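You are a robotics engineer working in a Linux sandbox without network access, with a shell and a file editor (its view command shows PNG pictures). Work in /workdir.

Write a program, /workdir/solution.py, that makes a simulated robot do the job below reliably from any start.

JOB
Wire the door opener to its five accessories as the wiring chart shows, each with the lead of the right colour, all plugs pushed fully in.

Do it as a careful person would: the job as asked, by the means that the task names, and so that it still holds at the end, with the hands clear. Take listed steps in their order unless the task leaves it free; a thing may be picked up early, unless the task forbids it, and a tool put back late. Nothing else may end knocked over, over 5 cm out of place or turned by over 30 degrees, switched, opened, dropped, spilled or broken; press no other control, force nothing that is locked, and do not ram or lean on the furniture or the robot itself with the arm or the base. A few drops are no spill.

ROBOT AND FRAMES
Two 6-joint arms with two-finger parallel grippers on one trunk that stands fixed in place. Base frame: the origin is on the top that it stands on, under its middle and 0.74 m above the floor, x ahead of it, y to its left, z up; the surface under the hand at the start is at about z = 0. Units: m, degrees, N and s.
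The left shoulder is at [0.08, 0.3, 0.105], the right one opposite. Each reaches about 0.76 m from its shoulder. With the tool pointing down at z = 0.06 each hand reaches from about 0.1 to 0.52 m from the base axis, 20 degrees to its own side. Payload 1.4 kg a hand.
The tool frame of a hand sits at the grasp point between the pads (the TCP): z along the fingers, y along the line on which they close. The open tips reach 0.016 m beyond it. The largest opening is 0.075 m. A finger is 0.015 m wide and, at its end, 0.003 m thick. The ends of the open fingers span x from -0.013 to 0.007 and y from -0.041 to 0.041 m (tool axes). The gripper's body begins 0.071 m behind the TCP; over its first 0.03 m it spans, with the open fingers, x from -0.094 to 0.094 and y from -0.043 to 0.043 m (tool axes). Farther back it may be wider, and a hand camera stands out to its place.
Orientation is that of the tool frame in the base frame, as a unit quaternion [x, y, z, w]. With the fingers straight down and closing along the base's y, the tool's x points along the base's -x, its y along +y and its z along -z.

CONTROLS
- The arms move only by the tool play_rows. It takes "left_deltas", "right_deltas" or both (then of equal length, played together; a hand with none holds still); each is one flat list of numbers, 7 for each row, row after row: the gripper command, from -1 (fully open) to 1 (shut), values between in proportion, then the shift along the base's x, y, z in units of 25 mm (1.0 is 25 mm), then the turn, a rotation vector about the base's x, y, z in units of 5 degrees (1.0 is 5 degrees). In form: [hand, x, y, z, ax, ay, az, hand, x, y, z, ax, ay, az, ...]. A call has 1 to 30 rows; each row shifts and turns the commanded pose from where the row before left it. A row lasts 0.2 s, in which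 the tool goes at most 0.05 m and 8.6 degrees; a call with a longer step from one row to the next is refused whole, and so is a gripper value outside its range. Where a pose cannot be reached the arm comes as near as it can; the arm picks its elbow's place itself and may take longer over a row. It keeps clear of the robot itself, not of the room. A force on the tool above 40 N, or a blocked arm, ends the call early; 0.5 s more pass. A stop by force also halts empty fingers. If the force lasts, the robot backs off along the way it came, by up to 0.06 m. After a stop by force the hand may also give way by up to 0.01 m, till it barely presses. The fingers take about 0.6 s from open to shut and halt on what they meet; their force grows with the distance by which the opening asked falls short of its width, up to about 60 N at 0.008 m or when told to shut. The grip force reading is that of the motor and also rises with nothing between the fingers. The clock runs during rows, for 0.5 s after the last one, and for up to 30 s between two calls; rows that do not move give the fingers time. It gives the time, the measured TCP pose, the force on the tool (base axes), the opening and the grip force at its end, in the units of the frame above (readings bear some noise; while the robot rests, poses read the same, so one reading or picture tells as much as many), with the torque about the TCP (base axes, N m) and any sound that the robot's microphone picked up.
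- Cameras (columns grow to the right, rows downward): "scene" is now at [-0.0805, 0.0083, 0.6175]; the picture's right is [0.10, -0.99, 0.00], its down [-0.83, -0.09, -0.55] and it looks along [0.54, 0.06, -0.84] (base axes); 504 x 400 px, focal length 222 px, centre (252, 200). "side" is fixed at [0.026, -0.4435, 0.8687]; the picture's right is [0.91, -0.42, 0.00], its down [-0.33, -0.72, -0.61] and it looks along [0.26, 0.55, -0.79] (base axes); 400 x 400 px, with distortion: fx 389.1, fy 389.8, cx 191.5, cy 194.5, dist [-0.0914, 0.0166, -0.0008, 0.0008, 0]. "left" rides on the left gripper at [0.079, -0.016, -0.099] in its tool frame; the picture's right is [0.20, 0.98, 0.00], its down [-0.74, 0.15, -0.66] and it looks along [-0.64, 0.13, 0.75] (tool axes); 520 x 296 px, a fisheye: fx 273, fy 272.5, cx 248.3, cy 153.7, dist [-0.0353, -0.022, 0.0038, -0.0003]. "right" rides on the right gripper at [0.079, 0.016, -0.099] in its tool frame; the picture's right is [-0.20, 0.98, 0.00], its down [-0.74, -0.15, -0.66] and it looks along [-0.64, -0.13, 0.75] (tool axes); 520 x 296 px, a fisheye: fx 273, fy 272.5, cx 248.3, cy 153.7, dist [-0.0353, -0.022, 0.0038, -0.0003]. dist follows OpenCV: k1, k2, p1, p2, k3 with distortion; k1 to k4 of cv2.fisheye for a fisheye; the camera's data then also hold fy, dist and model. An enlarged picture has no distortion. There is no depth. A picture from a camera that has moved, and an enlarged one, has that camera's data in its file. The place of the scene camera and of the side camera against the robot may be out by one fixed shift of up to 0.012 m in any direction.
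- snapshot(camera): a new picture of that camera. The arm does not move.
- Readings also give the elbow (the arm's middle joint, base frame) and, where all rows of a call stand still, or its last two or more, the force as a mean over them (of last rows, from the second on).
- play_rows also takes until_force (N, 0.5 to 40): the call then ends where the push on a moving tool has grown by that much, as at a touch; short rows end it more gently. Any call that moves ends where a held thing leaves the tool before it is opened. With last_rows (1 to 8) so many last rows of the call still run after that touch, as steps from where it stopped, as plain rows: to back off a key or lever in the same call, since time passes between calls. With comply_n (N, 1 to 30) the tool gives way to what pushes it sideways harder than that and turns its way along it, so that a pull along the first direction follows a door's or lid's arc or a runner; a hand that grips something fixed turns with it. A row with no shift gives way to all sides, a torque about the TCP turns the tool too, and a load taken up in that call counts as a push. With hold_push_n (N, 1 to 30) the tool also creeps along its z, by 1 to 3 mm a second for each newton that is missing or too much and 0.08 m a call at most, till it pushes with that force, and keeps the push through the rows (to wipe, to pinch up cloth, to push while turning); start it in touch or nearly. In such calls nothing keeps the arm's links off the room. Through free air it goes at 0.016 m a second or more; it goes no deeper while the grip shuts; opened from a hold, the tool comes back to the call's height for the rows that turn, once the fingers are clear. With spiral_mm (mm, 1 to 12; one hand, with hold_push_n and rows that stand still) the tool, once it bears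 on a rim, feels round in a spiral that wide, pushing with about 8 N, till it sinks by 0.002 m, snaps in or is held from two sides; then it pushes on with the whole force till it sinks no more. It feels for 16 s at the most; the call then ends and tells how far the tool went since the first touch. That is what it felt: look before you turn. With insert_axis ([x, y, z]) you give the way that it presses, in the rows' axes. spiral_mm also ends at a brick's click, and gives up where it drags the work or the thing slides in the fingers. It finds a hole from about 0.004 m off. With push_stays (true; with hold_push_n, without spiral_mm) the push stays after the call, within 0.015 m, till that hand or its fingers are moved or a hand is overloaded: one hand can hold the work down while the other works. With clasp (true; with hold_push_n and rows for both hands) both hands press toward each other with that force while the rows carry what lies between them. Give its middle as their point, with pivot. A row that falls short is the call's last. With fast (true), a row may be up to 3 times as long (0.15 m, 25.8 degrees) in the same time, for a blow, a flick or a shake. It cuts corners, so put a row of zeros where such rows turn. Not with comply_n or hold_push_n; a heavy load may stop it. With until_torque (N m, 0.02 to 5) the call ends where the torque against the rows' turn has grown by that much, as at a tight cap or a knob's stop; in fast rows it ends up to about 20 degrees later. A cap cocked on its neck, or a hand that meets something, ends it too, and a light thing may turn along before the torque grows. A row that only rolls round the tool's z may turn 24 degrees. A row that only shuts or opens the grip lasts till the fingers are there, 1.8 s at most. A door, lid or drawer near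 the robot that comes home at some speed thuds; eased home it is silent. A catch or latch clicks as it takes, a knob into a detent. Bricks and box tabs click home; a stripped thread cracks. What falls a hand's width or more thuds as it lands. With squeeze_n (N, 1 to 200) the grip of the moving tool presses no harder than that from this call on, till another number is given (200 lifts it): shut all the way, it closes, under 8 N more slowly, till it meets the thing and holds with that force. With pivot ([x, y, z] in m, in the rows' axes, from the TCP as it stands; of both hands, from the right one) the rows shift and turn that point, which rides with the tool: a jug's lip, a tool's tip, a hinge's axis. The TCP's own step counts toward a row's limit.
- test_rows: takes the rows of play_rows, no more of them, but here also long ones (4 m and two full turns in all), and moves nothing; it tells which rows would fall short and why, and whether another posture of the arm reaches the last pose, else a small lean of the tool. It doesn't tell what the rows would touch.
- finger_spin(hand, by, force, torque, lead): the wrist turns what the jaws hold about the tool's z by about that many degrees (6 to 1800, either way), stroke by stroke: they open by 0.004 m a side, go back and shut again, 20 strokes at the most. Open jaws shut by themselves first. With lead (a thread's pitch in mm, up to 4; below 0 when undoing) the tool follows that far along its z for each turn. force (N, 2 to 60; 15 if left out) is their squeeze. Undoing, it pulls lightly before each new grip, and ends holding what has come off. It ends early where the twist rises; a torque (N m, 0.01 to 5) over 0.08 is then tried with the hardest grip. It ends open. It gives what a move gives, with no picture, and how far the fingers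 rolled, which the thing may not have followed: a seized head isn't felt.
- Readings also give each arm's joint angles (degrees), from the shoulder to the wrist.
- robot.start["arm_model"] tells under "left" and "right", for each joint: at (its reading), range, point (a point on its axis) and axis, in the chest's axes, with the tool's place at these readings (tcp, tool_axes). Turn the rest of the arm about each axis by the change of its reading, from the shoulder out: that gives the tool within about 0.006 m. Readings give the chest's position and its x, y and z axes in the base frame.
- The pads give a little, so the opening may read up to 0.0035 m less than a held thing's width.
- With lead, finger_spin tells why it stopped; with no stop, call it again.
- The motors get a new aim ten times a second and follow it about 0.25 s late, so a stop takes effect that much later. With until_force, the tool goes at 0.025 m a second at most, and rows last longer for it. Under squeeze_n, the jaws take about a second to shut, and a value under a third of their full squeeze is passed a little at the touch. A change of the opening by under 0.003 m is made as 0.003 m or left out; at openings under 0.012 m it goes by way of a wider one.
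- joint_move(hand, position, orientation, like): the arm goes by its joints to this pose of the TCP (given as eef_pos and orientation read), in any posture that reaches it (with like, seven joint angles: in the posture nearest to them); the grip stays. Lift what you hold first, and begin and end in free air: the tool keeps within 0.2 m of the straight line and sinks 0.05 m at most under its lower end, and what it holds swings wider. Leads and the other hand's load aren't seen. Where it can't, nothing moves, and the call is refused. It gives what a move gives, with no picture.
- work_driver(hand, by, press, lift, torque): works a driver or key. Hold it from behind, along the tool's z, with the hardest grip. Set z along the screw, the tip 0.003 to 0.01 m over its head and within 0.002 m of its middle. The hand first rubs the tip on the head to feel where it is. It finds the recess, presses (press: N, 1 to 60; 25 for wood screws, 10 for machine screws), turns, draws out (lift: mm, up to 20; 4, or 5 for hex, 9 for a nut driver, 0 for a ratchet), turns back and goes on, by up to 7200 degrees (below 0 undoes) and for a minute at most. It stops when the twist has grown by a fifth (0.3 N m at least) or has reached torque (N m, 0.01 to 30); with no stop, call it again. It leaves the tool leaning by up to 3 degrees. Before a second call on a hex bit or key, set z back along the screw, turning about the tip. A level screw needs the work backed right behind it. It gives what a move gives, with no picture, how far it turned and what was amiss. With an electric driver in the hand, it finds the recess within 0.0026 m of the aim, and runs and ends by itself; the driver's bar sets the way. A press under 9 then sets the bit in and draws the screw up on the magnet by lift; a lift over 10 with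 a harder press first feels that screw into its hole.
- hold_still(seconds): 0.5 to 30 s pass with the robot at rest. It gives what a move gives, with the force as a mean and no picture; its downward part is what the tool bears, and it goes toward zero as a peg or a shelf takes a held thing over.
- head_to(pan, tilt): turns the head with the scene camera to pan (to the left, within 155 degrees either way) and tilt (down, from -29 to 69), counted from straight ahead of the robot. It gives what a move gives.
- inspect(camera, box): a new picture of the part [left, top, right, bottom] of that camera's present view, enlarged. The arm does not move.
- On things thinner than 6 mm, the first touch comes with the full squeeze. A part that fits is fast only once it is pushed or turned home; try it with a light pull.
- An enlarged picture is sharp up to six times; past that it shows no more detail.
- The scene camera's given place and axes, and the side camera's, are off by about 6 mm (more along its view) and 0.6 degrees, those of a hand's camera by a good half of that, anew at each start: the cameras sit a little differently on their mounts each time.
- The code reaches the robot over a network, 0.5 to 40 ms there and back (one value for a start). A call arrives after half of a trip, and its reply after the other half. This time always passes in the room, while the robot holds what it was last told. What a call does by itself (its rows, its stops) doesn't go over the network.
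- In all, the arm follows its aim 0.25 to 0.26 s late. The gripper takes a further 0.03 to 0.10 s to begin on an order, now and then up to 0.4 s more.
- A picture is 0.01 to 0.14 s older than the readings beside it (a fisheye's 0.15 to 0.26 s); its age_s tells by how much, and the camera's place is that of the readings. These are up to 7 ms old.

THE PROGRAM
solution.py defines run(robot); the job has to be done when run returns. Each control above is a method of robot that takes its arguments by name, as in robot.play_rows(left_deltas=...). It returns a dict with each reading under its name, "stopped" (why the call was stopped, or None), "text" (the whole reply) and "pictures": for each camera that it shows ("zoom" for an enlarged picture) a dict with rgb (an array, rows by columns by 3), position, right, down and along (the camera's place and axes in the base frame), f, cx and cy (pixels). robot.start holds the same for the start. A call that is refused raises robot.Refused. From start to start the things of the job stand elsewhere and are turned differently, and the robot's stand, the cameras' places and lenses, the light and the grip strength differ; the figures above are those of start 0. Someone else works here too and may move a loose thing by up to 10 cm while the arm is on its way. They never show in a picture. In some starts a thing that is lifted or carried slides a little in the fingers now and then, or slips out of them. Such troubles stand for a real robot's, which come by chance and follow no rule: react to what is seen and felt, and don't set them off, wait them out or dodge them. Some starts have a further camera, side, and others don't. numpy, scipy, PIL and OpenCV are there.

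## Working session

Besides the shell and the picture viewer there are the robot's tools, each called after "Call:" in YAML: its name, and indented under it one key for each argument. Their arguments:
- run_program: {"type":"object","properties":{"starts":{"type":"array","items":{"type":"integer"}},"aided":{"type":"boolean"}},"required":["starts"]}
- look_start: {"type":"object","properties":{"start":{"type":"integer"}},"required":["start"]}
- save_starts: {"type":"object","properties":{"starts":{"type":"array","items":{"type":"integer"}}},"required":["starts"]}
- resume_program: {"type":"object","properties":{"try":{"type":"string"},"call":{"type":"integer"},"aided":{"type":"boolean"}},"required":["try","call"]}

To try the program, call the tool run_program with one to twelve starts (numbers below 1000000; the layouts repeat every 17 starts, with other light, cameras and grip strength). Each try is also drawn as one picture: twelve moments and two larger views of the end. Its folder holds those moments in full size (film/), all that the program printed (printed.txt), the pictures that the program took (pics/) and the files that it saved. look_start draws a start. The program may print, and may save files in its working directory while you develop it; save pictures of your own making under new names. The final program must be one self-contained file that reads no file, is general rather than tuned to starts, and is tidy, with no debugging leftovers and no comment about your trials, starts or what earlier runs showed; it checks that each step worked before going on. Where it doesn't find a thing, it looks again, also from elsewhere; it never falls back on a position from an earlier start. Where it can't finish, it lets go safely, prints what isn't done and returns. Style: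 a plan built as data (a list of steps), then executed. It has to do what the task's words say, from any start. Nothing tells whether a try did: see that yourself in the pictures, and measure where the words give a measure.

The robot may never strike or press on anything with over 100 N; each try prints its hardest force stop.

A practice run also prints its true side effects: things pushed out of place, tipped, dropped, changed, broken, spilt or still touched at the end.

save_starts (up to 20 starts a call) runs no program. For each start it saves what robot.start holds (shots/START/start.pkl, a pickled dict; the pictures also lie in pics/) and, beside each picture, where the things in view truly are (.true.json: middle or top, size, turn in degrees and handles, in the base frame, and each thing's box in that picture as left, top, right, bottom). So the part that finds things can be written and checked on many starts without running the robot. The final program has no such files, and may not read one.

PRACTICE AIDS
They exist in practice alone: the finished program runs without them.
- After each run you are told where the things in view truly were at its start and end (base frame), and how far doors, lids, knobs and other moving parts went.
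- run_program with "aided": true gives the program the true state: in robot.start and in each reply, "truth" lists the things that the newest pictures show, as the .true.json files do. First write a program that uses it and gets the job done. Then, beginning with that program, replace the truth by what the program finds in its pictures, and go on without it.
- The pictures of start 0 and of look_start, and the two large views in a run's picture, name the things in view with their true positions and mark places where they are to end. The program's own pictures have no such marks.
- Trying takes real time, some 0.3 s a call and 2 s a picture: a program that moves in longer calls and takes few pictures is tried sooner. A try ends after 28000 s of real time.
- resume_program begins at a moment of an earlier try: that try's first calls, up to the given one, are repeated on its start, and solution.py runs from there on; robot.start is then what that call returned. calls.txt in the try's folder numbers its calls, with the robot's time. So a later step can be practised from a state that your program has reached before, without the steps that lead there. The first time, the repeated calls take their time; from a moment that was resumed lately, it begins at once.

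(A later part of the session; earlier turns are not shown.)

```bash
cd /workdir && cat src/c_vision.py src/d_text.py
```

```text
# ---------------------------------------------------------------- plugs in pictures

HUES = {"red": 2.0, "orange": 22.0, "yellow": 46.0, "purple": 266.0}
PALEST = {"red": 0.13, "orange": 0.24, "yellow": 0.3, "purple": 0.1}     # saturation in a highlight
SHEEN = 0.00017                                                # of a plug's rim, lost in the table's reflection
HALF_LENGTH, HALF_WIDTH, ROUNDING = 0.0143, 0.0075, 0.0011     # the plug's body
PIN, BOOT = 0.010, 0.0115                                      # lengths before and behind it
BOOT_RADII = (0.0044, 0.0028)
TIP = HALF_LENGTH + PIN
CORNERS = np.array([[x, y, z] for x in (-1, 1) for y in (-1, 1) for z in (-1, 1)]) * (
    np.array([HALF_LENGTH, HALF_WIDTH, HALF_WIDTH]) - ROUNDING)


def ramp(x, low, high):
    return np.clip((x - low) / (high - low), 0, 1)


def hsv(image, tint):
    """Hue, saturation and value of a picture, with the light's tint taken out."""
    return cv2.split(cv2.cvtColor(np.float32(image / tint), cv2.COLOR_RGB2HSV))


def hue_distance(hue, colour):
    return np.abs((hue - HUES[colour] + 180) % 360 - 180)


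def hue_likeness(planes, colour):
    """How much pixels, given as hue, saturation and value, look like a coloured lead."""
    off, saturation = hue_distance(planes[0], colour), planes[1]
    if colour == "purple":
        return np.float32(ramp(off, 28, 18) * ramp(saturation, 0.2, 0.38))
    return np.float32(ramp(off, 12, 8) * ramp(saturation, 0.42, 0.62))


def colour_map(view, colour, tint, scale):
    """How much each pixel looks like a lead of this colour; scale is in pixels a metre."""
    planes = hsv(cv2.GaussianBlur(view.image, (0, 0), 0.7), tint)
    if colour != "white":
        return hue_likeness(planes, colour)
    _, saturation, value = planes
    shrink = max(1.0, scale / 400)
    small = cv2.resize(value, None, fx=1 / shrink, fy=1 / shrink, interpolation=cv2.INTER_AREA)
    width = int(0.035 * scale / shrink) | 1
    ground = cv2.medianBlur(np.uint8(np.clip(small, 0, 255)), 2 * width + 1)
    ground = cv2.resize(np.float32(ground), value.shape[::-1]) + 1
    return np.float32(ramp(value / ground, 1.06, 1.24) * ramp(saturation, 0.3, 0.2))


def plug_outline(view, centre, axes, count):
    """Points on the plug's outline as this camera sees it, in the plug's frame, with outward normals."""
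    eye = axes.T @ (view.position - centre)
    hull = cv2.convexHull(np.float32(view.project(centre + CORNERS @ axes.T)), returnPoints=False).ravel()
    points, normals = [], []
    for a, b in zip(CORNERS[hull], CORNERS[np.roll(hull, -1)]):
        normal = unit(np.cross(a - eye, b - eye))
        normal *= np.sign(normal @ a)
        steps = int(count * np.linalg.norm(b - a) / 0.012) + 1
        for t in (np.arange(steps) + 0.5) / steps:
            points.append(a + (b - a) * t + normal * (ROUNDING - SHEEN))
            normals.append(normal)
    return np.array(points), np.array(normals)


def edge_offsets(view, points, normals, reach, rate):
    """Search across a predicted edge. rate(inner, outer) scores the colours either side of a place.

    Gives the pixels, the image normals, the offsets along them and the edges' strengths."""
    uv = view.project(points)
    across = unit(view.project(points + normals * 1e-4) - uv)
    along = across[:, ::-1] * [1, -1]
    steps = np.arange(-reach - 4, reach + 4.1, 0.5)
    lines = uv[:, None] + across[:, None] * steps[:, None]
    profile = sum(sample(view.image, lines + along[:, None] * k) for k in (-1.5, 0, 1.5)) / 3
    slope = np.linalg.norm(profile[:, 11:-5] - profile[:, 5:-11], axis=-1)
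    steps = steps[8:-8]
    score = slope * rate(profile[:, :-16], profile[:, 16:], lines[:, :-16], lines[:, 16:])
    best = np.argmax(score * np.exp(-0.5 * (steps / (reach + 1)) ** 2), axis=1)
    rows = np.arange(len(uv))
    near = np.exp(-0.5 * ((steps - steps[best][:, None]) / 2.0) ** 2)
    weight = near * np.maximum(slope - 0.5 * slope[rows, best][:, None], 1e-6)
    offsets = (weight * steps).sum(1) / weight.sum(1)
    return uv, across, offsets, score[rows, best] * view.inside(uv, 4)


def robust_step(view, points, motions, across, offsets, weight, width, prior, drift):
    """The mix of these motions that best brings an outline onto its edges, and what is left over."""
    jacobian = ((view.project(points + motions * 1e-5) - view.project(points)) / 1e-5 * across).sum(-1).T
    residual, sigma = offsets, max(width / 5, 0.7)
    for slack in (3, 3, 1, 1, 1, 1):
        w = weight / (1 + (residual / (sigma * slack)) ** 2) ** 2 / sigma ** 2
        step = np.linalg.solve(jacobian.T @ (jacobian * w[:, None]) + prior, jacobian.T @ (offsets * w) - prior @ drift)
        residual = offsets - jacobian @ step
    return step, residual


def fit_plug(view, centre, axes, rate, spread, reach, hidden=None):
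    """Refine a plug's pose on its outline. spread: prior shifts and turns along its own axes.

    Gives the centre, the axes and the share of the outline that was matched."""
    scale, prior, drift = view.pixels_per_m(centre), np.diag(np.array(spread) ** -2.0), np.zeros(6)
    for width in np.geomspace(max(reach * scale, 4), 4, 7):
        local, normals = plug_outline(view, centre, axes, 7)
        points = centre + local @ axes.T
        uv, across, offsets, strength = edge_offsets(view, points, normals @ axes.T, round(width), rate)
        seen = np.ones(len(uv), bool) if hidden is None else ~hidden(points)
        weight = ramp(strength, 4, 16) * seen
        motions = np.concatenate([np.broadcast_to(axes.T[:, None], (3,) + points.shape),
                                  np.cross(axes.T[:, None], points - centre)])
        step, residual = robust_step(view, points, motions, across, offsets, weight, width, prior, drift)
        centre, axes, drift = centre + axes @ step[:3], axes @ rot(step[3:]), drift + step
    matched = (np.abs(residual) < max(1.5, 0.0003 * scale)) & (weight > 0.3)
    view.marks = getattr(view, "marks", []) + [(uv + across * offsets[:, None], matched, seen)]  #DBG
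    return centre, axes, matched.sum() / max(seen.sum(), 1)


def close_up_likeness(view, colour, tint):
    """A colour map for the hand camera, to which a plug may be shaded or pale with highlights."""
    hue, saturation, value = hsv(cv2.GaussianBlur(view.image, (0, 0), 0.7), tint)
    if colour == "white":
        return np.float32(ramp(saturation, 0.45, 0.3) * ramp(value, 40, 60))
    widest = 28 if colour == "purple" else 12 + 14 * ramp(saturation, 0.6, 0.3)
    vivid = ramp(saturation - PALEST[colour], 0, 0.13)
    return np.float32(ramp(hue_distance(hue, colour), widest, 0.66 * widest) * vivid)


def plug_rate(colour, likeness):
    """Scores an edge by whether the plug's colour ends at it, or gives way to a much duller one."""
    def rate(inner, outer, inner_at, outer_at):
        duller = ramp(np.ptp(inner, axis=-1) / (np.ptp(outer, axis=-1) + 1), 1.8, 2.6)
        ends = 1.0 if colour == "white" else np.maximum(1.02 - sample(likeness, outer_at), duller)
        return sample(likeness, inner_at) * ends
    return rate


def plug_parts(centre, axes):
    """The plug's body, boot and pin as convex solids."""
    turn = np.linspace(0, 2 * np.pi, 8, endpoint=False)
    circle = np.c_[np.zeros(8), np.cos(turn), np.sin(turn)]
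    forward = np.array([1.0, 0, 0])
    parts = [CORNERS * 1.08,
             np.r_[circle * BOOT_RADII[0] - forward * HALF_LENGTH,
                   circle * BOOT_RADII[1] - forward * (HALF_LENGTH + BOOT)],
             np.r_[circle * 0.0027 + forward * HALF_LENGTH, circle * 0.0027 + forward * (TIP + 0.003)]]
    return [centre + part @ axes.T for part in parts]


def plug_score(view, likeness, centre, axes, shifts):
    """Best match of a plug of this pose with a colour map over small pixel shifts: (score, shift)."""
    scale = view.pixels_per_m(centre)
    shrink = max(1.0, scale / 1100)
    half = int(0.036 * scale / shrink)
    origin = view.project(centre)
    masks = []
    for part in plug_parts(centre, axes):
        polygon = cv2.convexHull(np.float32(view.project(part)))[:, 0]
        mask = np.zeros((2 * half + 1,) * 2, np.uint8)
        cv2.fillConvexPoly(mask, np.int32(((polygon - origin) / shrink + half) * 16), 1, shift=4)
        masks.append(mask > 0)
    body, boot, pin = masks[0], masks[1] & ~masks[0], masks[2] & ~masks[0]
    grow = cv2.getStructuringElement(cv2.MORPH_ELLIPSE, (int(0.007 * scale / shrink) | 1,) * 2)
    rim = (cv2.dilate(np.uint8(body | boot), grow) > 0) & ~(body | boot)
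    template = np.float32((body + 1.5 * boot - 1.0 * pin) / (body.sum() + 1.5 * boot.sum()) - 0.7 * rim / rim.sum())
    slack = int(shifts * scale / shrink) + 1
    grid = np.stack(np.meshgrid(*[np.arange(-half - slack, half + slack + 1)] * 2), -1)
    at = origin + grid * shrink
    scores = cv2.matchTemplate(sample(likeness, at) * view.inside(at), template, cv2.TM_CCORR)
    _, best, _, place = cv2.minMaxLoc(scores)
    return best, (np.array(place) - slack) * shrink


def find_plugs(view, likeness, scale, accept):
    """Plugs lying on the table: (score, centre, axes), best first. accept(point) limits the search."""
    level = UP * HALF_WIDTH
    depth = cv2.distanceTransform(np.uint8(likeness > 0.45), cv2.DIST_L2, 5)
    depth = cv2.GaussianBlur(depth, (0, 0), 0.0015 * scale)
    found = []
    for _ in range(10):
        _, thickness, _, place = cv2.minMaxLoc(depth)
        if thickness < 0.003 * scale:
            break
        cv2.circle(depth, place, int(0.014 * scale), 0, -1)
        if view.rays(place)[2] > -0.15:
            continue
        point = view.hit(np.array(place), level)
        if not accept(point) or any(np.linalg.norm(point - f[1]) < 0.014 for f in found):
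            continue
        tried = [(plug_score(view, likeness, point, rot(UP * yaw), 0.009), yaw)
                 for yaw in deg(np.arange(-180, 180, 12))]
        (score, shift), yaw = max(tried, key=lambda t: t[0][0])
        point = view.hit(view.project(point) + shift, level)
        if score > 0.45 and accept(point):
            found.append((score, point, rot(UP * yaw)))
    found.sort(key=lambda f: -f[0])
    return [f for i, f in enumerate(found) if all(np.linalg.norm(f[1] - g[1]) > 0.014 for g in found[:i])]


def search_plug(view, centre, axes, likeness, reach, hidden):
    """The plug-shaped outline of the right colour that lies near this pose: (score, centre, axes)."""
    blurred = cv2.GaussianBlur(np.log(view.image + 20), (0, 0), 0.0006 * view.pixels_per_m(centre))
    slopes = np.dstack(np.gradient(blurred, axis=(1, 0))) * 0.001 * view.pixels_per_m(centre)
    inside = np.array([[x, y, HALF_WIDTH] for x in (-0.01, 0, 0.01) for y in (-0.004, 0.004)])
    steps = np.arange(-reach, reach + 1e-6, 0.0015)
    places = centre + np.array(list(itertools.product(steps, steps, (-0.005, 0, 0.005))))
    best = (0.0, centre, axes)
    for turn in deg(np.arange(-24, 25, 6)):
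        turned = rot(UP * turn) @ axes
        local, normals = (part @ turned.T for part in plug_outline(view, centre, turned, 2))
        across = unit(view.project(centre + local + normals * 1e-4) - view.project(centre + local))
        slope = sample(slopes, view.project(places[:, None] + local))
        normal = np.linalg.norm(slope[..., :3] * across[:, :1] + slope[..., 3:] * across[:, 1:], axis=-1)
        edges = ramp(normal, 0.01, 0.09) * (normal / (np.linalg.norm(slope, axis=-1) + 1e-6)) ** 4
        seen = ~hidden(places[:, None] + local)
        coloured = sample(likeness, view.project(places[:, None] + inside @ turned.T)).mean(1)
        scores = (edges * seen).mean(1) / np.maximum(seen.mean(1), 0.85) * ramp(coloured, 0, 0.7)
        if scores.max() > best[0]:
            best = (scores.max(), places[scores.argmax()], turned)
    return best


# ---------------------------------------------------------------- sockets and fingers in pictures

RING_RADIUS, HOLE_RADIUS = 0.00807, 0.0033


def find_rings(view, origin, axes, across, up, hidden=None, pixel=0.0007):
    """Socket rings on the plane through origin (axes: into it, leftward, up): (score, point), best first."""
    flat, points = flatten(view, origin, axes, across, up, pixel)
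    flat, uv = flat.mean(2), view.project(points)
    shown = np.float32(view.inside(uv) if hidden is None else view.inside(uv) & ~hidden(points))
    best = np.zeros_like(flat)
    for scale in (0.86, 1.0, 1.16):
        half = int(RING_RADIUS * scale / pixel)
        radius = np.hypot(*np.mgrid[-half:half + 1, -half:half + 1]) * pixel / scale
        disc = np.float32(radius < 0.007) / (radius < 0.007).sum()
        pattern = np.float32(ramp(radius, 0.0028, 0.0044))
        share = cv2.filter2D(shown, -1, disc)
        f, ff, p, pp, fp = (cv2.filter2D(shown * image, -1, disc * kernel) / (share + 1e-6) for image, kernel in
                            ((flat, 1), (flat ** 2, 1), (1, pattern), (1, pattern ** 2), (flat, pattern)))
        match = (fp - f * p) / ((np.sqrt(np.abs(ff - f * f)) + 2) * (np.sqrt(np.abs(pp - p * p)) + 0.002))
        best = np.maximum(best, match * (share > 0.45))
    peaks = (best > 0.78) & (best == cv2.dilate(best, np.ones((15, 15))))
    return sorted(zip(best[peaks], points[peaks]), key=lambda f: -f[0])


def fit_ring(view, centre, axes, spread, reach, hidden=None):
    """Refine a socket on its ring's rim. spread: prior shift across and along the line of sight, and tilt.

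    Gives the centre, the axes and the share of the rim that was matched."""
    turn = np.linspace(0, 2 * np.pi, 72, endpoint=False)
    circle = np.c_[np.zeros(72), np.cos(turn), np.sin(turn)]
    sight = unit(centre - view.position)
    prior = np.eye(5) / spread[2] ** 2
    prior[:3, :3] = (np.eye(3) - np.outer(sight, sight)) / spread[0] ** 2 + np.outer(sight, sight) / spread[1] ** 2
    scale, drift = view.pixels_per_m(centre), np.zeros(5)

    def rate(inner, outer, *_):
        return ramp(inner.min(-1) / (outer.min(-1) + 1), 1.0, 1.15)

    for width in np.geomspace(max(reach * scale, 4), 4, 5):
        normals = circle @ axes.T
        points = centre + normals * RING_RADIUS
        uv, across, offsets, strength = edge_offsets(view, points, normals, round(width), rate)
        seen = np.ones(len(uv), bool) if hidden is None else ~hidden(points)
        weight = ramp(strength, 3, 12) * seen
        motions = np.concatenate([np.broadcast_to(np.eye(3)[:, None], (3,) + points.shape),
                                  np.cross(axes.T[1:, None], points - centre)])
        step, residual = robust_step(view, points, motions, across, offsets, weight, width, prior, drift)
        centre, axes, drift = centre + step[:3], axes @ rot([0, *step[3:]]), drift + step
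    matched = (np.abs(residual) < max(1.5, 0.0003 * scale)) & (weight > 0.1)
    view.marks = getattr(view, "marks", []) + [(uv + across * offsets[:, None], matched, seen)]  #DBG
    return centre, axes, matched.mean()


def find_fingertips(view, expected, direction):
    """The point midway between the two fingertips, which stand dark against the table, or None."""
    value = cv2.GaussianBlur(view.image.max(2), (0, 0), 1.0)
    dark = value < (np.percentile(value, 10) + np.percentile(value, 60)) / 2
    _, labels = cv2.connectedComponents(cv2.morphologyEx(np.uint8(dark), cv2.MORPH_OPEN, np.ones((3, 3))))
    pixels, rays = np.argwhere(labels)[:, ::-1], []
    for tip in expected:
        root = pixels[np.argmin(np.linalg.norm(pixels - view.project(tip - 0.03 * direction), axis=1))]
        finger = np.argwhere(labels == labels[root[1], root[0]])[:, ::-1]
        along = finger @ unit(view.project(tip) - view.project(tip - 0.01 * direction))
        rays.append(view.rays(finger[along > along.max() - 0.0006 * view.pixels_per_m(tip)].mean(0)))
    ends = np.linalg.lstsq(np.c_[-rays[0], rays[1]], expected[1] - expected[0], rcond=None)[0][:, None] * rays
    middle = view.position + ends.mean(0)
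    skew = np.linalg.norm(ends[1] - ends[0] - expected[1] + expected[0])
    return middle if skew < 0.0012 and np.linalg.norm(middle - expected.mean(0)) < 0.016 else None


# ---------------------------------------------------------------- lettering

ACCESSORIES = ["BEAM SENDER", "BEAM RECEIVER", "WALL BUTTON", "KEYPAD", "BACKUP BATTERY"]
LETTER_WIDTHS = {"I": 28, "L": 61, "T": 61, "E": 67, "P": 67, "S": 67, "V": 67, "Y": 67, "O": 78, "M": 83, "W": 94}


@functools.lru_cache(None)
def lettering(word):
    """A word in bold capitals, 72 pixels high, with a margin."""
    cells = []
    for letter in word:
        glyph = np.zeros((140, 140), np.uint8)
        cv2.putText(glyph, letter, (15, 110), cv2.FONT_HERSHEY_SIMPLEX, 3.0, 255, 13)
        x, y, w, h = cv2.boundingRect(glyph)
        glyph = cv2.resize(glyph[y:y + h, x:x + w], (LETTER_WIDTHS.get(letter, 72) - 10, 72))
        cells.append(np.pad(glyph, ((0, 0), (5, 5))))
    return np.float32(np.pad(np.hstack(cells), 16))


def name_scores(ink, heights):
    """How well each accessory's name shows in a picture of ink, with capitals of about these pixel heights."""
    ink = cv2.GaussianBlur(np.float32(ink), (0, 0), 0.7)

    def score(word):
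        best = 0.0
        for height in np.geomspace(*heights, 10):
            for stretch in np.geomspace(0.75, 1.2, 8):
                pattern = cv2.resize(lettering(word), None, fx=stretch * height / 72, fy=height / 72,
                                     interpolation=cv2.INTER_AREA)
                if pattern.shape[0] <= ink.shape[0] and pattern.shape[1] <= ink.shape[1]:
                    pattern = cv2.GaussianBlur(pattern, (0, 0), 1.2)
                    best = max(best, cv2.matchTemplate(ink, pattern, cv2.TM_CCOEFF_NORMED).max())
        return best

    scores = {word: score(word) for word in set(" ".join(ACCESSORIES).split())}
    return np.array([np.average([scores[w] for w in name.split()], weights=[len(w) ** 2 for w in name.split()])
                     for name in ACCESSORIES])


def label_scores(view, socket, axes):
    """Name scores of the label under a socket."""
    grey = flatten(view, socket, axes, (-0.04, 0.04), (-0.046, -0.008), 0.0005)[0].mean(2)
    light_face = np.median(grey[:16, 50:-50]) > np.mean(grey[16:-12, 50:-50])
    return name_scores(-grey if light_face else grey, (11, 22))


def evenly_spaced(points, count, pitches):
    """The best run of `count` points in a line with equal gaps, as indices, or None."""
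    best, least = None, 0.15
    for a, b in itertools.combinations(range(len(points)), 2):
        pitch = np.linalg.norm(points[b] - points[a]) / (count - 1)
        if pitches[0] < pitch < pitches[1]:
            off = np.linalg.norm(np.linspace(points[a], points[b], count)[:, None] - points, axis=2)
            if off.min(1).max() / pitch < least:
                best, least = list(off.argmin(1)), off.min(1).max() / pitch
    return best


# ---------------------------------------------------------------- the chart

CHART_AXES = rot([0, deg(27), 0])       # a card that leans back, behind the devices
CHART_FOOT = np.array([0.57, 0.0, 0.0])
PORTS = 6


def chart_numbers(view):
    """Where the chart's port numbers are, from the top down, or None."""
    pixel = 0.002
    flat, points = flatten(view, CHART_FOOT, CHART_AXES, (-0.55, 0.55), (-0.1, 0.45), pixel)
    grey = flat.mean(2)
    paper = cv2.morphologyEx(grey, cv2.MORPH_CLOSE, np.ones((31, 31)))
    dark = cv2.morphologyEx(np.uint8(grey < 0.66 * paper), cv2.MORPH_CLOSE, np.ones((1, 13)))
    _, _, boxes, middles = cv2.connectedComponentsWithStats(cv2.morphologyEx(dark, cv2.MORPH_OPEN, np.ones((11, 11))))
    found = np.array([points[round(v), round(u)] for (u, v), box in zip(middles, boxes) if max(box[2:4]) < 30])
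    run = evenly_spaced(found, PORTS, (0.032, 0.058))
    if run is None or abs(unit(found[run[-1]] - found[run[0]]) @ CHART_AXES[:, 2]) < 0.9:
        return None
    return np.linspace(*sorted(found[[run[0], run[-1]]], key=lambda p: -p[2]), PORTS)


def read_chart(view, numbers, tint):
    """The chart's rows as (port number, lead colour, accessory), or None if they can't be read."""
    pitch = np.linalg.norm(numbers[1] - numbers[0])

    def row(number, skew, across, up):
        axes = CHART_AXES @ rot([skew, 0, 0])
        return flatten(view, number, axes, pitch * np.array(across), pitch * np.array(up), pitch / 48)[0]

    def sharpness(skew):
        return sum(np.diff(row(n, skew, (-8, -1), (-0.5, 0.5)).mean((1, 2))).var() for n in numbers)

    skew = max(deg(np.arange(-20, 20, 0.5)), key=sharpness)
    colours = ["white"] + list(HUES)
    names, bars = [], []
    for number in numbers:
        names.append(name_scores(-row(number, skew, (-9.8, -4.5), (-0.55, 0.55)).mean(2), (12, 26)))
        bar = hsv(row(number, skew, (-4.2, -1), (-0.4, 0.3)), tint)
        bars.append([0.08] + [hue_likeness(bar, colour).mean() for colour in HUES])
    rows, accessories = linear_sum_assignment(names, maximize=True)
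    _, leads = linear_sum_assignment(np.array(bars)[rows], maximize=True)
    view.debug = np.array(names), np.array(bars), skew  #DBG
    if np.array(names)[rows, accessories].min() < 0.65 or np.array(bars)[rows, leads].min() < 0.06:
        return None
    return [(r + 1, colours[c], ACCESSORIES[a]) for r, c, a in zip(rows, leads, accessories)]
```

```bash
cd /workdir && cat src/e_bench.py src/z_dev.py
```

```text
# ---------------------------------------------------------------- the bench, by the head camera

SOCKET_HEIGHT = 0.045
SEAT = HALF_LENGTH + 0.001              # how far a seated plug's centre stands out of its socket
CABLE_LENGTH = 0.32
LYING, HANGING = 0.004, 0.036           # the height of a loose cable, and of one plugged in at both ends
HEAD_POSES = [(0, 50), (20, 56), (-20, 56), (0, 42)]
DEVICE_TILES, TABLE_TILES, NEAR_TILES = ([np.array([x, y, 0.0]) for y in (0.42, 0.14, -0.14, -0.42)]
                                         for x in (0.34, 0.295, 0.1))
MAP_CORNER, MAP_PIXEL = np.array([0.0, -0.6, 0.0]), 0.002
MAP_GRID = MAP_CORNER + np.dstack(np.meshgrid(np.arange(260), np.arange(600), [0])) * MAP_PIXEL

Lead = collections.namedtuple("Lead", "colour sockets")     # the left socket comes first
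Plug = collections.namedtuple("Plug", "centre axes")


def on_map(image, points):
    return sample(image, (points - MAP_CORNER)[..., :2] / MAP_PIXEL)


def distinct(found, apart):
    """The best of (score, point, ...) findings that lie together."""
    found = sorted(found, key=lambda f: -f[0])
    return [f for i, f in enumerate(found) if all(distance(f[1], g[1]) > apart for g in found[:i])]


class Bench:
    """The chart, the row of devices with their sockets, and the leads on the table before them."""

    def __init__(self, robot):
        self.robot = robot
        self.head_poses = itertools.cycle(HEAD_POSES)
        self.whole = self.tint = self.origin = self.axes = self.span = None
        self.chart, self.leads, self.sockets = [], [], {}
        self.loose = {}                             # colour: its plugs on the table, from left to right
        self.gaps = {}                              # colour: a map of the distance to that lead
        self.standing, self.empty = set(), set()    # sockets that show their plug, or their bare ring

    def turn_head(self):
        """Look from the next of the head's poses."""
        pan, tilt = next(self.head_poses)
        self.robot.head_to(pan=pan, tilt=tilt)
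        self.whole = View(self.robot.snapshot(camera="scene")["pictures"]["scene"])
        table = np.array(list(itertools.product(np.linspace(0.15, 0.38, 20), np.linspace(-0.25, 0.25, 30), [0])))
        tint = np.median(sample(self.whole.image, self.whole.project(table)), 0)
        self.tint = tint / tint.mean()

    def look(self, point, half):
        whole = self.whole
        depth = (point - whole.position) @ whole.axes[:, 2]
        reach = whole.size / 2 * np.clip(2 * half * whole.focal[0] / depth / whole.size[0], 1 / 6, 1)
        uv = np.clip(whole.project(point), reach, whole.size - reach)
        box = [int(round(x)) for x in np.r_[uv - reach, uv + reach]]
        view = View(self.robot.inspect(camera="scene", box=box)["pictures"]["zoom"])
        keep(view, "scene")  #DBG
        return view

    def search(self, attempt, what):
        """Try to find something from each of the head's poses."""
        for _ in HEAD_POSES:
            if self.whole is not None and attempt():
                return
            self.turn_head()
        if not attempt():
            raise Trouble(f"could not find {what}")

    def read_chart(self):
        numbers = chart_numbers(self.whole)
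        if numbers is None:
            numbers = chart_numbers(self.look(CHART_FOOT + CHART_AXES[:, 2] * 0.18, 0.45))
        if numbers is not None:
            view = self.look(numbers.mean(0) - CHART_AXES[:, 1] * 0.16, 0.27)
            closer = chart_numbers(view)
            self.chart = read_chart(view, numbers if closer is None else closer, self.tint) or []
        return bool(self.chart)

    def find_sockets(self):
        """Find the opener's ports, numbered from the left, and name the other sockets by their labels."""
        rings = []
        for tile in DEVICE_TILES:
            view = self.look(tile, 0.21)
            origin = np.array([0.43, tile[1], SOCKET_HEIGHT])
            for score, point in find_rings(view, origin, np.eye(3), (-0.22, 0.22), (-0.09, 0.09)):
                uv = view.project(point)
                off_centre = abs(uv[0] / view.size[0] - 0.5)
                if score > 0.85 and off_centre < 0.42:
                    rings.append((score - 0.1 * off_centre, view.hit(uv, UP * SOCKET_HEIGHT), view))
        rings = distinct(rings, 0.008)
        points = np.array([ring[1] for ring in rings])
        run = evenly_spaced(points, PORTS, (0.036, 0.044))
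        if run is None:
            return False
        ports = sorted(points[run], key=lambda p: -p[1])
        self.origin = np.mean(ports, 0) * [1, 1, 0]
        self.axes = rot(UP * (yaw_of(ports[0] - ports[-1]) - np.pi / 2))
        others = [ring for i, ring in enumerate(rings) if i not in run and abs(self.local(ring[1])[0]) < 0.012]
        if len(others) < len(ACCESSORIES):
            return False
        scores = np.array([label_scores(view, point, self.axes) for _, point, view in others])
        chosen, names = linear_sum_assignment(scores, maximize=True)
        if scores[chosen, names].min() < 0.7:
            return False
        self.sockets = {f"port {n + 1}": point for n, point in enumerate(ports)}
        self.sockets.update({ACCESSORIES[n]: others[i][1] for i, n in zip(chosen, names)})
        along = [self.local(point)[1] for point in self.sockets.values()]
        self.span = (min(along) - 0.047, max(along) + 0.037)
        self.leads = [Lead(colour, tuple(sorted([f"port {port}", accessory], key=lambda n: -self.sockets[n][1])))
                      for port, colour, accessory in self.chart]
        return True

    def local(self, points):
        """Depth behind the devices' faces, place along their row, and height."""
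        return (points - self.origin) @ self.axes

    def seat(self, name):
        return self.sockets[name] - self.axes[:, 0] * SEAT

    def on_open_table(self, points, clear=0.005):
        depth, along, _ = np.moveaxis(self.local(points), -1, 0)
        at_devices = (depth > -clear) & (along > self.span[0] - 0.02) & (along < self.span[1] + 0.02)
        return ~at_devices & (np.abs(points[..., 1]) < 0.57) & (points[..., 0] > 0) & (points[..., 0] < 0.52)

    def scan(self):
        """Map the leads, and find which plugs lie loose and which stand in their sockets."""
        views = []
        for tiles in (TABLE_TILES, NEAR_TILES):
            views += [(self.look(tile, 0.21), tile) for tile in tiles]
            self.empty = {name for name in self.sockets if any(self.shows_ring(view, name) for view, _ in views)}
            for lead in self.leads:
                self.find_lead(lead, views)
            if all(self.accounted(lead) for lead in self.leads):
                break
        note("scan", sorted(self.standing), *[x for c, P in self.loose.items() for x in ["|", c] + [y for p in P for y in (p.centre[:2] * 1000, int(np.degrees(yaw_of(p.axes[:, 0]))))]])  #DBG

    def accounted(self, lead):
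        return len(self.loose[lead.colour]) + len(self.standing & set(lead.sockets)) == 2

    def shows_ring(self, view, name):
        socket = self.sockets[name]
        return view.inside(view.project(socket), 20) and any(
            score > 0.85 and distance(point, socket) < 0.01
            for score, point in find_rings(view, socket, self.axes, (-0.02, 0.02), (-0.02, 0.02)))

    def shows_plug(self, view, likeness, name):
        top = [[[x, y + aside, HALF_WIDTH] for x in (-0.006, 0, 0.006) for y in (-0.003, 0.003)]
               for aside in (-0.004, 0, 0.004)]
        uv = view.project(self.seat(name) + np.array(top) @ self.axes.T)
        return name not in self.empty and view.inside(uv, 12).all() and sample(likeness, uv).mean(1).max() > 0.4

    def find_lead(self, lead, views):
        views = [(view, view.pixels_per_m(tile)) for view, tile in views]
        maps = [colour_map(view, lead.colour, self.tint, scale) for view, scale in views]
        standing = {name for name in lead.sockets
                    if any(self.shows_plug(view, likeness, name) for (view, _), likeness in zip(views, maps))}
        self.standing = self.standing - set(lead.sockets) | standing
        to_seat = np.min([np.ones(MAP_GRID.shape[:2])] + [distance(MAP_GRID, self.seat(n)) for n in standing], 0)
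        heights = np.maximum(HANGING if len(standing) == 2 else LYING, SOCKET_HEIGHT * ramp(to_seat, 0.18, 0.07))
        eye = self.whole.position
        behind = eye + (MAP_GRID - eye * [1, 1, 0]) * (eye[2] / (eye[2] - heights))[..., None]
        cable, found = np.zeros(heights.shape, bool), []

        def lies_loose(point):
            raised = point + (eye - point) * SOCKET_HEIGHT / eye[2]
            return self.on_open_table(point) and all(distance(raised, self.seat(name)) > 0.02 for name in standing)

        for (view, scale), likeness in zip(views, maps):
            uv = view.project(MAP_GRID + heights[..., None] * UP)
            cable |= (sample(likeness, uv) > 0.4) & view.inside(uv)
            if len(standing) < 2:
                found += find_plugs(view, likeness, scale, lies_loose)
        plugs = [Plug(centre, axes) for _, centre, axes in distinct(found, 0.02)[:2 - len(standing)]]
        self.loose[lead.colour] = sorted(plugs, key=lambda plug: -plug.centre[1])
        _, pieces, sizes, _ = cv2.connectedComponentsWithStats(np.uint8(cable & self.on_open_table(behind)))
        bare = ((pieces == 0) | (sizes[pieces, cv2.CC_STAT_AREA] < 8)) & (to_seat > SOCKET_HEIGHT + 0.002)
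        self.gaps[lead.colour] = cv2.distanceTransform(np.uint8(bare), cv2.DIST_L2, 5) * MAP_PIXEL

    def gap_to(self, leads, points):
        """How far points are, seen from above, from the nearest of these leads."""
        return np.min([np.ones(points.shape[:-1])] + [on_map(self.gaps[lead.colour], points) for lead in leads], 0)

    def under_arch(self, leads, points, margin):
        """Which points lie within the loops that these leads make once both their ends are plugged in."""
        depth, along, _ = np.moveaxis(self.local(points), -1, 0)
        inside = np.zeros(depth.shape, bool)
        for lead in leads:
            left, right = (self.local(self.sockets[name])[1] for name in lead.sockets)
            half = (left - right) / 2
            bulge = np.sqrt(over(2 * (CABLE_LENGTH / np.pi) ** 2 - half ** 2))
            out = over(-depth - SEAT - HALF_LENGTH - BOOT) / (bulge + margin)
            inside |= (np.abs(along - right - half) / (half + margin)) ** 2.5 + out ** 2.5 < 1
        return inside

    def trace(self, colour, plug):
        """Poses along the cable behind a loose plug, as far as it can be followed."""
        yaw, point = yaw_of(plug.axes[:, 0]), plug.centre - plug.axes[:, 0] * HALF_LENGTH
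        turns, poses = deg(np.arange(-36, 37, 6)), []
        for _ in range(14):
            ways = np.array([heading(yaw + turn) for turn in turns])
            probes = point - ways[:, None] * np.array([[0.008], [0.014], [0.02], [0.026]])
            gaps = on_map(self.gaps[colour], probes).mean(1) + 0.001 * np.abs(turns)
            if gaps.min() > 0.005:
                break
            yaw, point = yaw + turns[gaps.argmin()], point - ways[gaps.argmin()] * 0.01
            poses.append(Plug(point, rot(UP * yaw)))
        return poses

import pickle, time
NOTES = []
VIEWS = []
def note(*a):
    NOTES.append(' '.join(np.array2string(x, precision=1, suppress_small=True, floatmode='fixed') if isinstance(x, np.ndarray) else ('%.2f' % x if isinstance(x, (float, np.floating)) else str(x)) for x in a))
def keep(view, tag='', **extra):
    note('  [view %d] %s' % (len(VIEWS), tag))
    VIEWS.append(dict(tag=tag, jpg=cv2.imencode('.jpg', np.uint8(view.image[:, :, ::-1]), [cv2.IMWRITE_JPEG_QUALITY, 97])[1], state={k: v for k, v in view.__dict__.items() if k != 'image'}, extra=extra))
def truth(colour):
    T=[t for t in REC.last.get('truth',[]) if t['name']==colour+' plug' and t['centre'][2]>0.03]
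    return ' '.join('%d,%d,%d/%d/%d'%(*np.round(np.array(t['centre'])*1000),t['yaw']+90,t['tilt']-90) for t in T)
class Recorder:
    def __init__(self, robot):
        self.last = robot.start; self.time = 0.0
        self.robot, self.calls, self.start, self.Refused = robot, [], robot.start, robot.Refused
    def __getattr__(self, name):
        def call(**k):
            r = getattr(self.robot, name)(**k)
            if name == 'test_rows':
                if 'would fall short' in r['text']: note('   refused', r['text'][r['text'].index('would fall short'):][:110])
                return r
            self.calls.append((name, k, {a: b for a, b in r.items() if a != 'pictures'}))
            self.last = r; self.time = r.get('time', self.time)
            if 'sound' in r.get('text', '') or 'heard' in r.get('text', ''):
                note('   SOUND', [l for l in r['text'].split('\n') if 'sound' in l or 'heard' in l])
            return r
        return call
_run = run
def run(robot):
    rec = Recorder(robot)
    global REC
    REC = rec
    try:
        _run(rec)
    except Exception:
        import traceback
        note(traceback.format_exc()); print(traceback.format_exc()[-600:])
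    finally:
        open('notes.txt', 'w').write('\n'.join(NOTES) + '\n')
        pickle.dump((robot.start, rec.calls, VIEWS), open('log.pkl', 'wb'))
```

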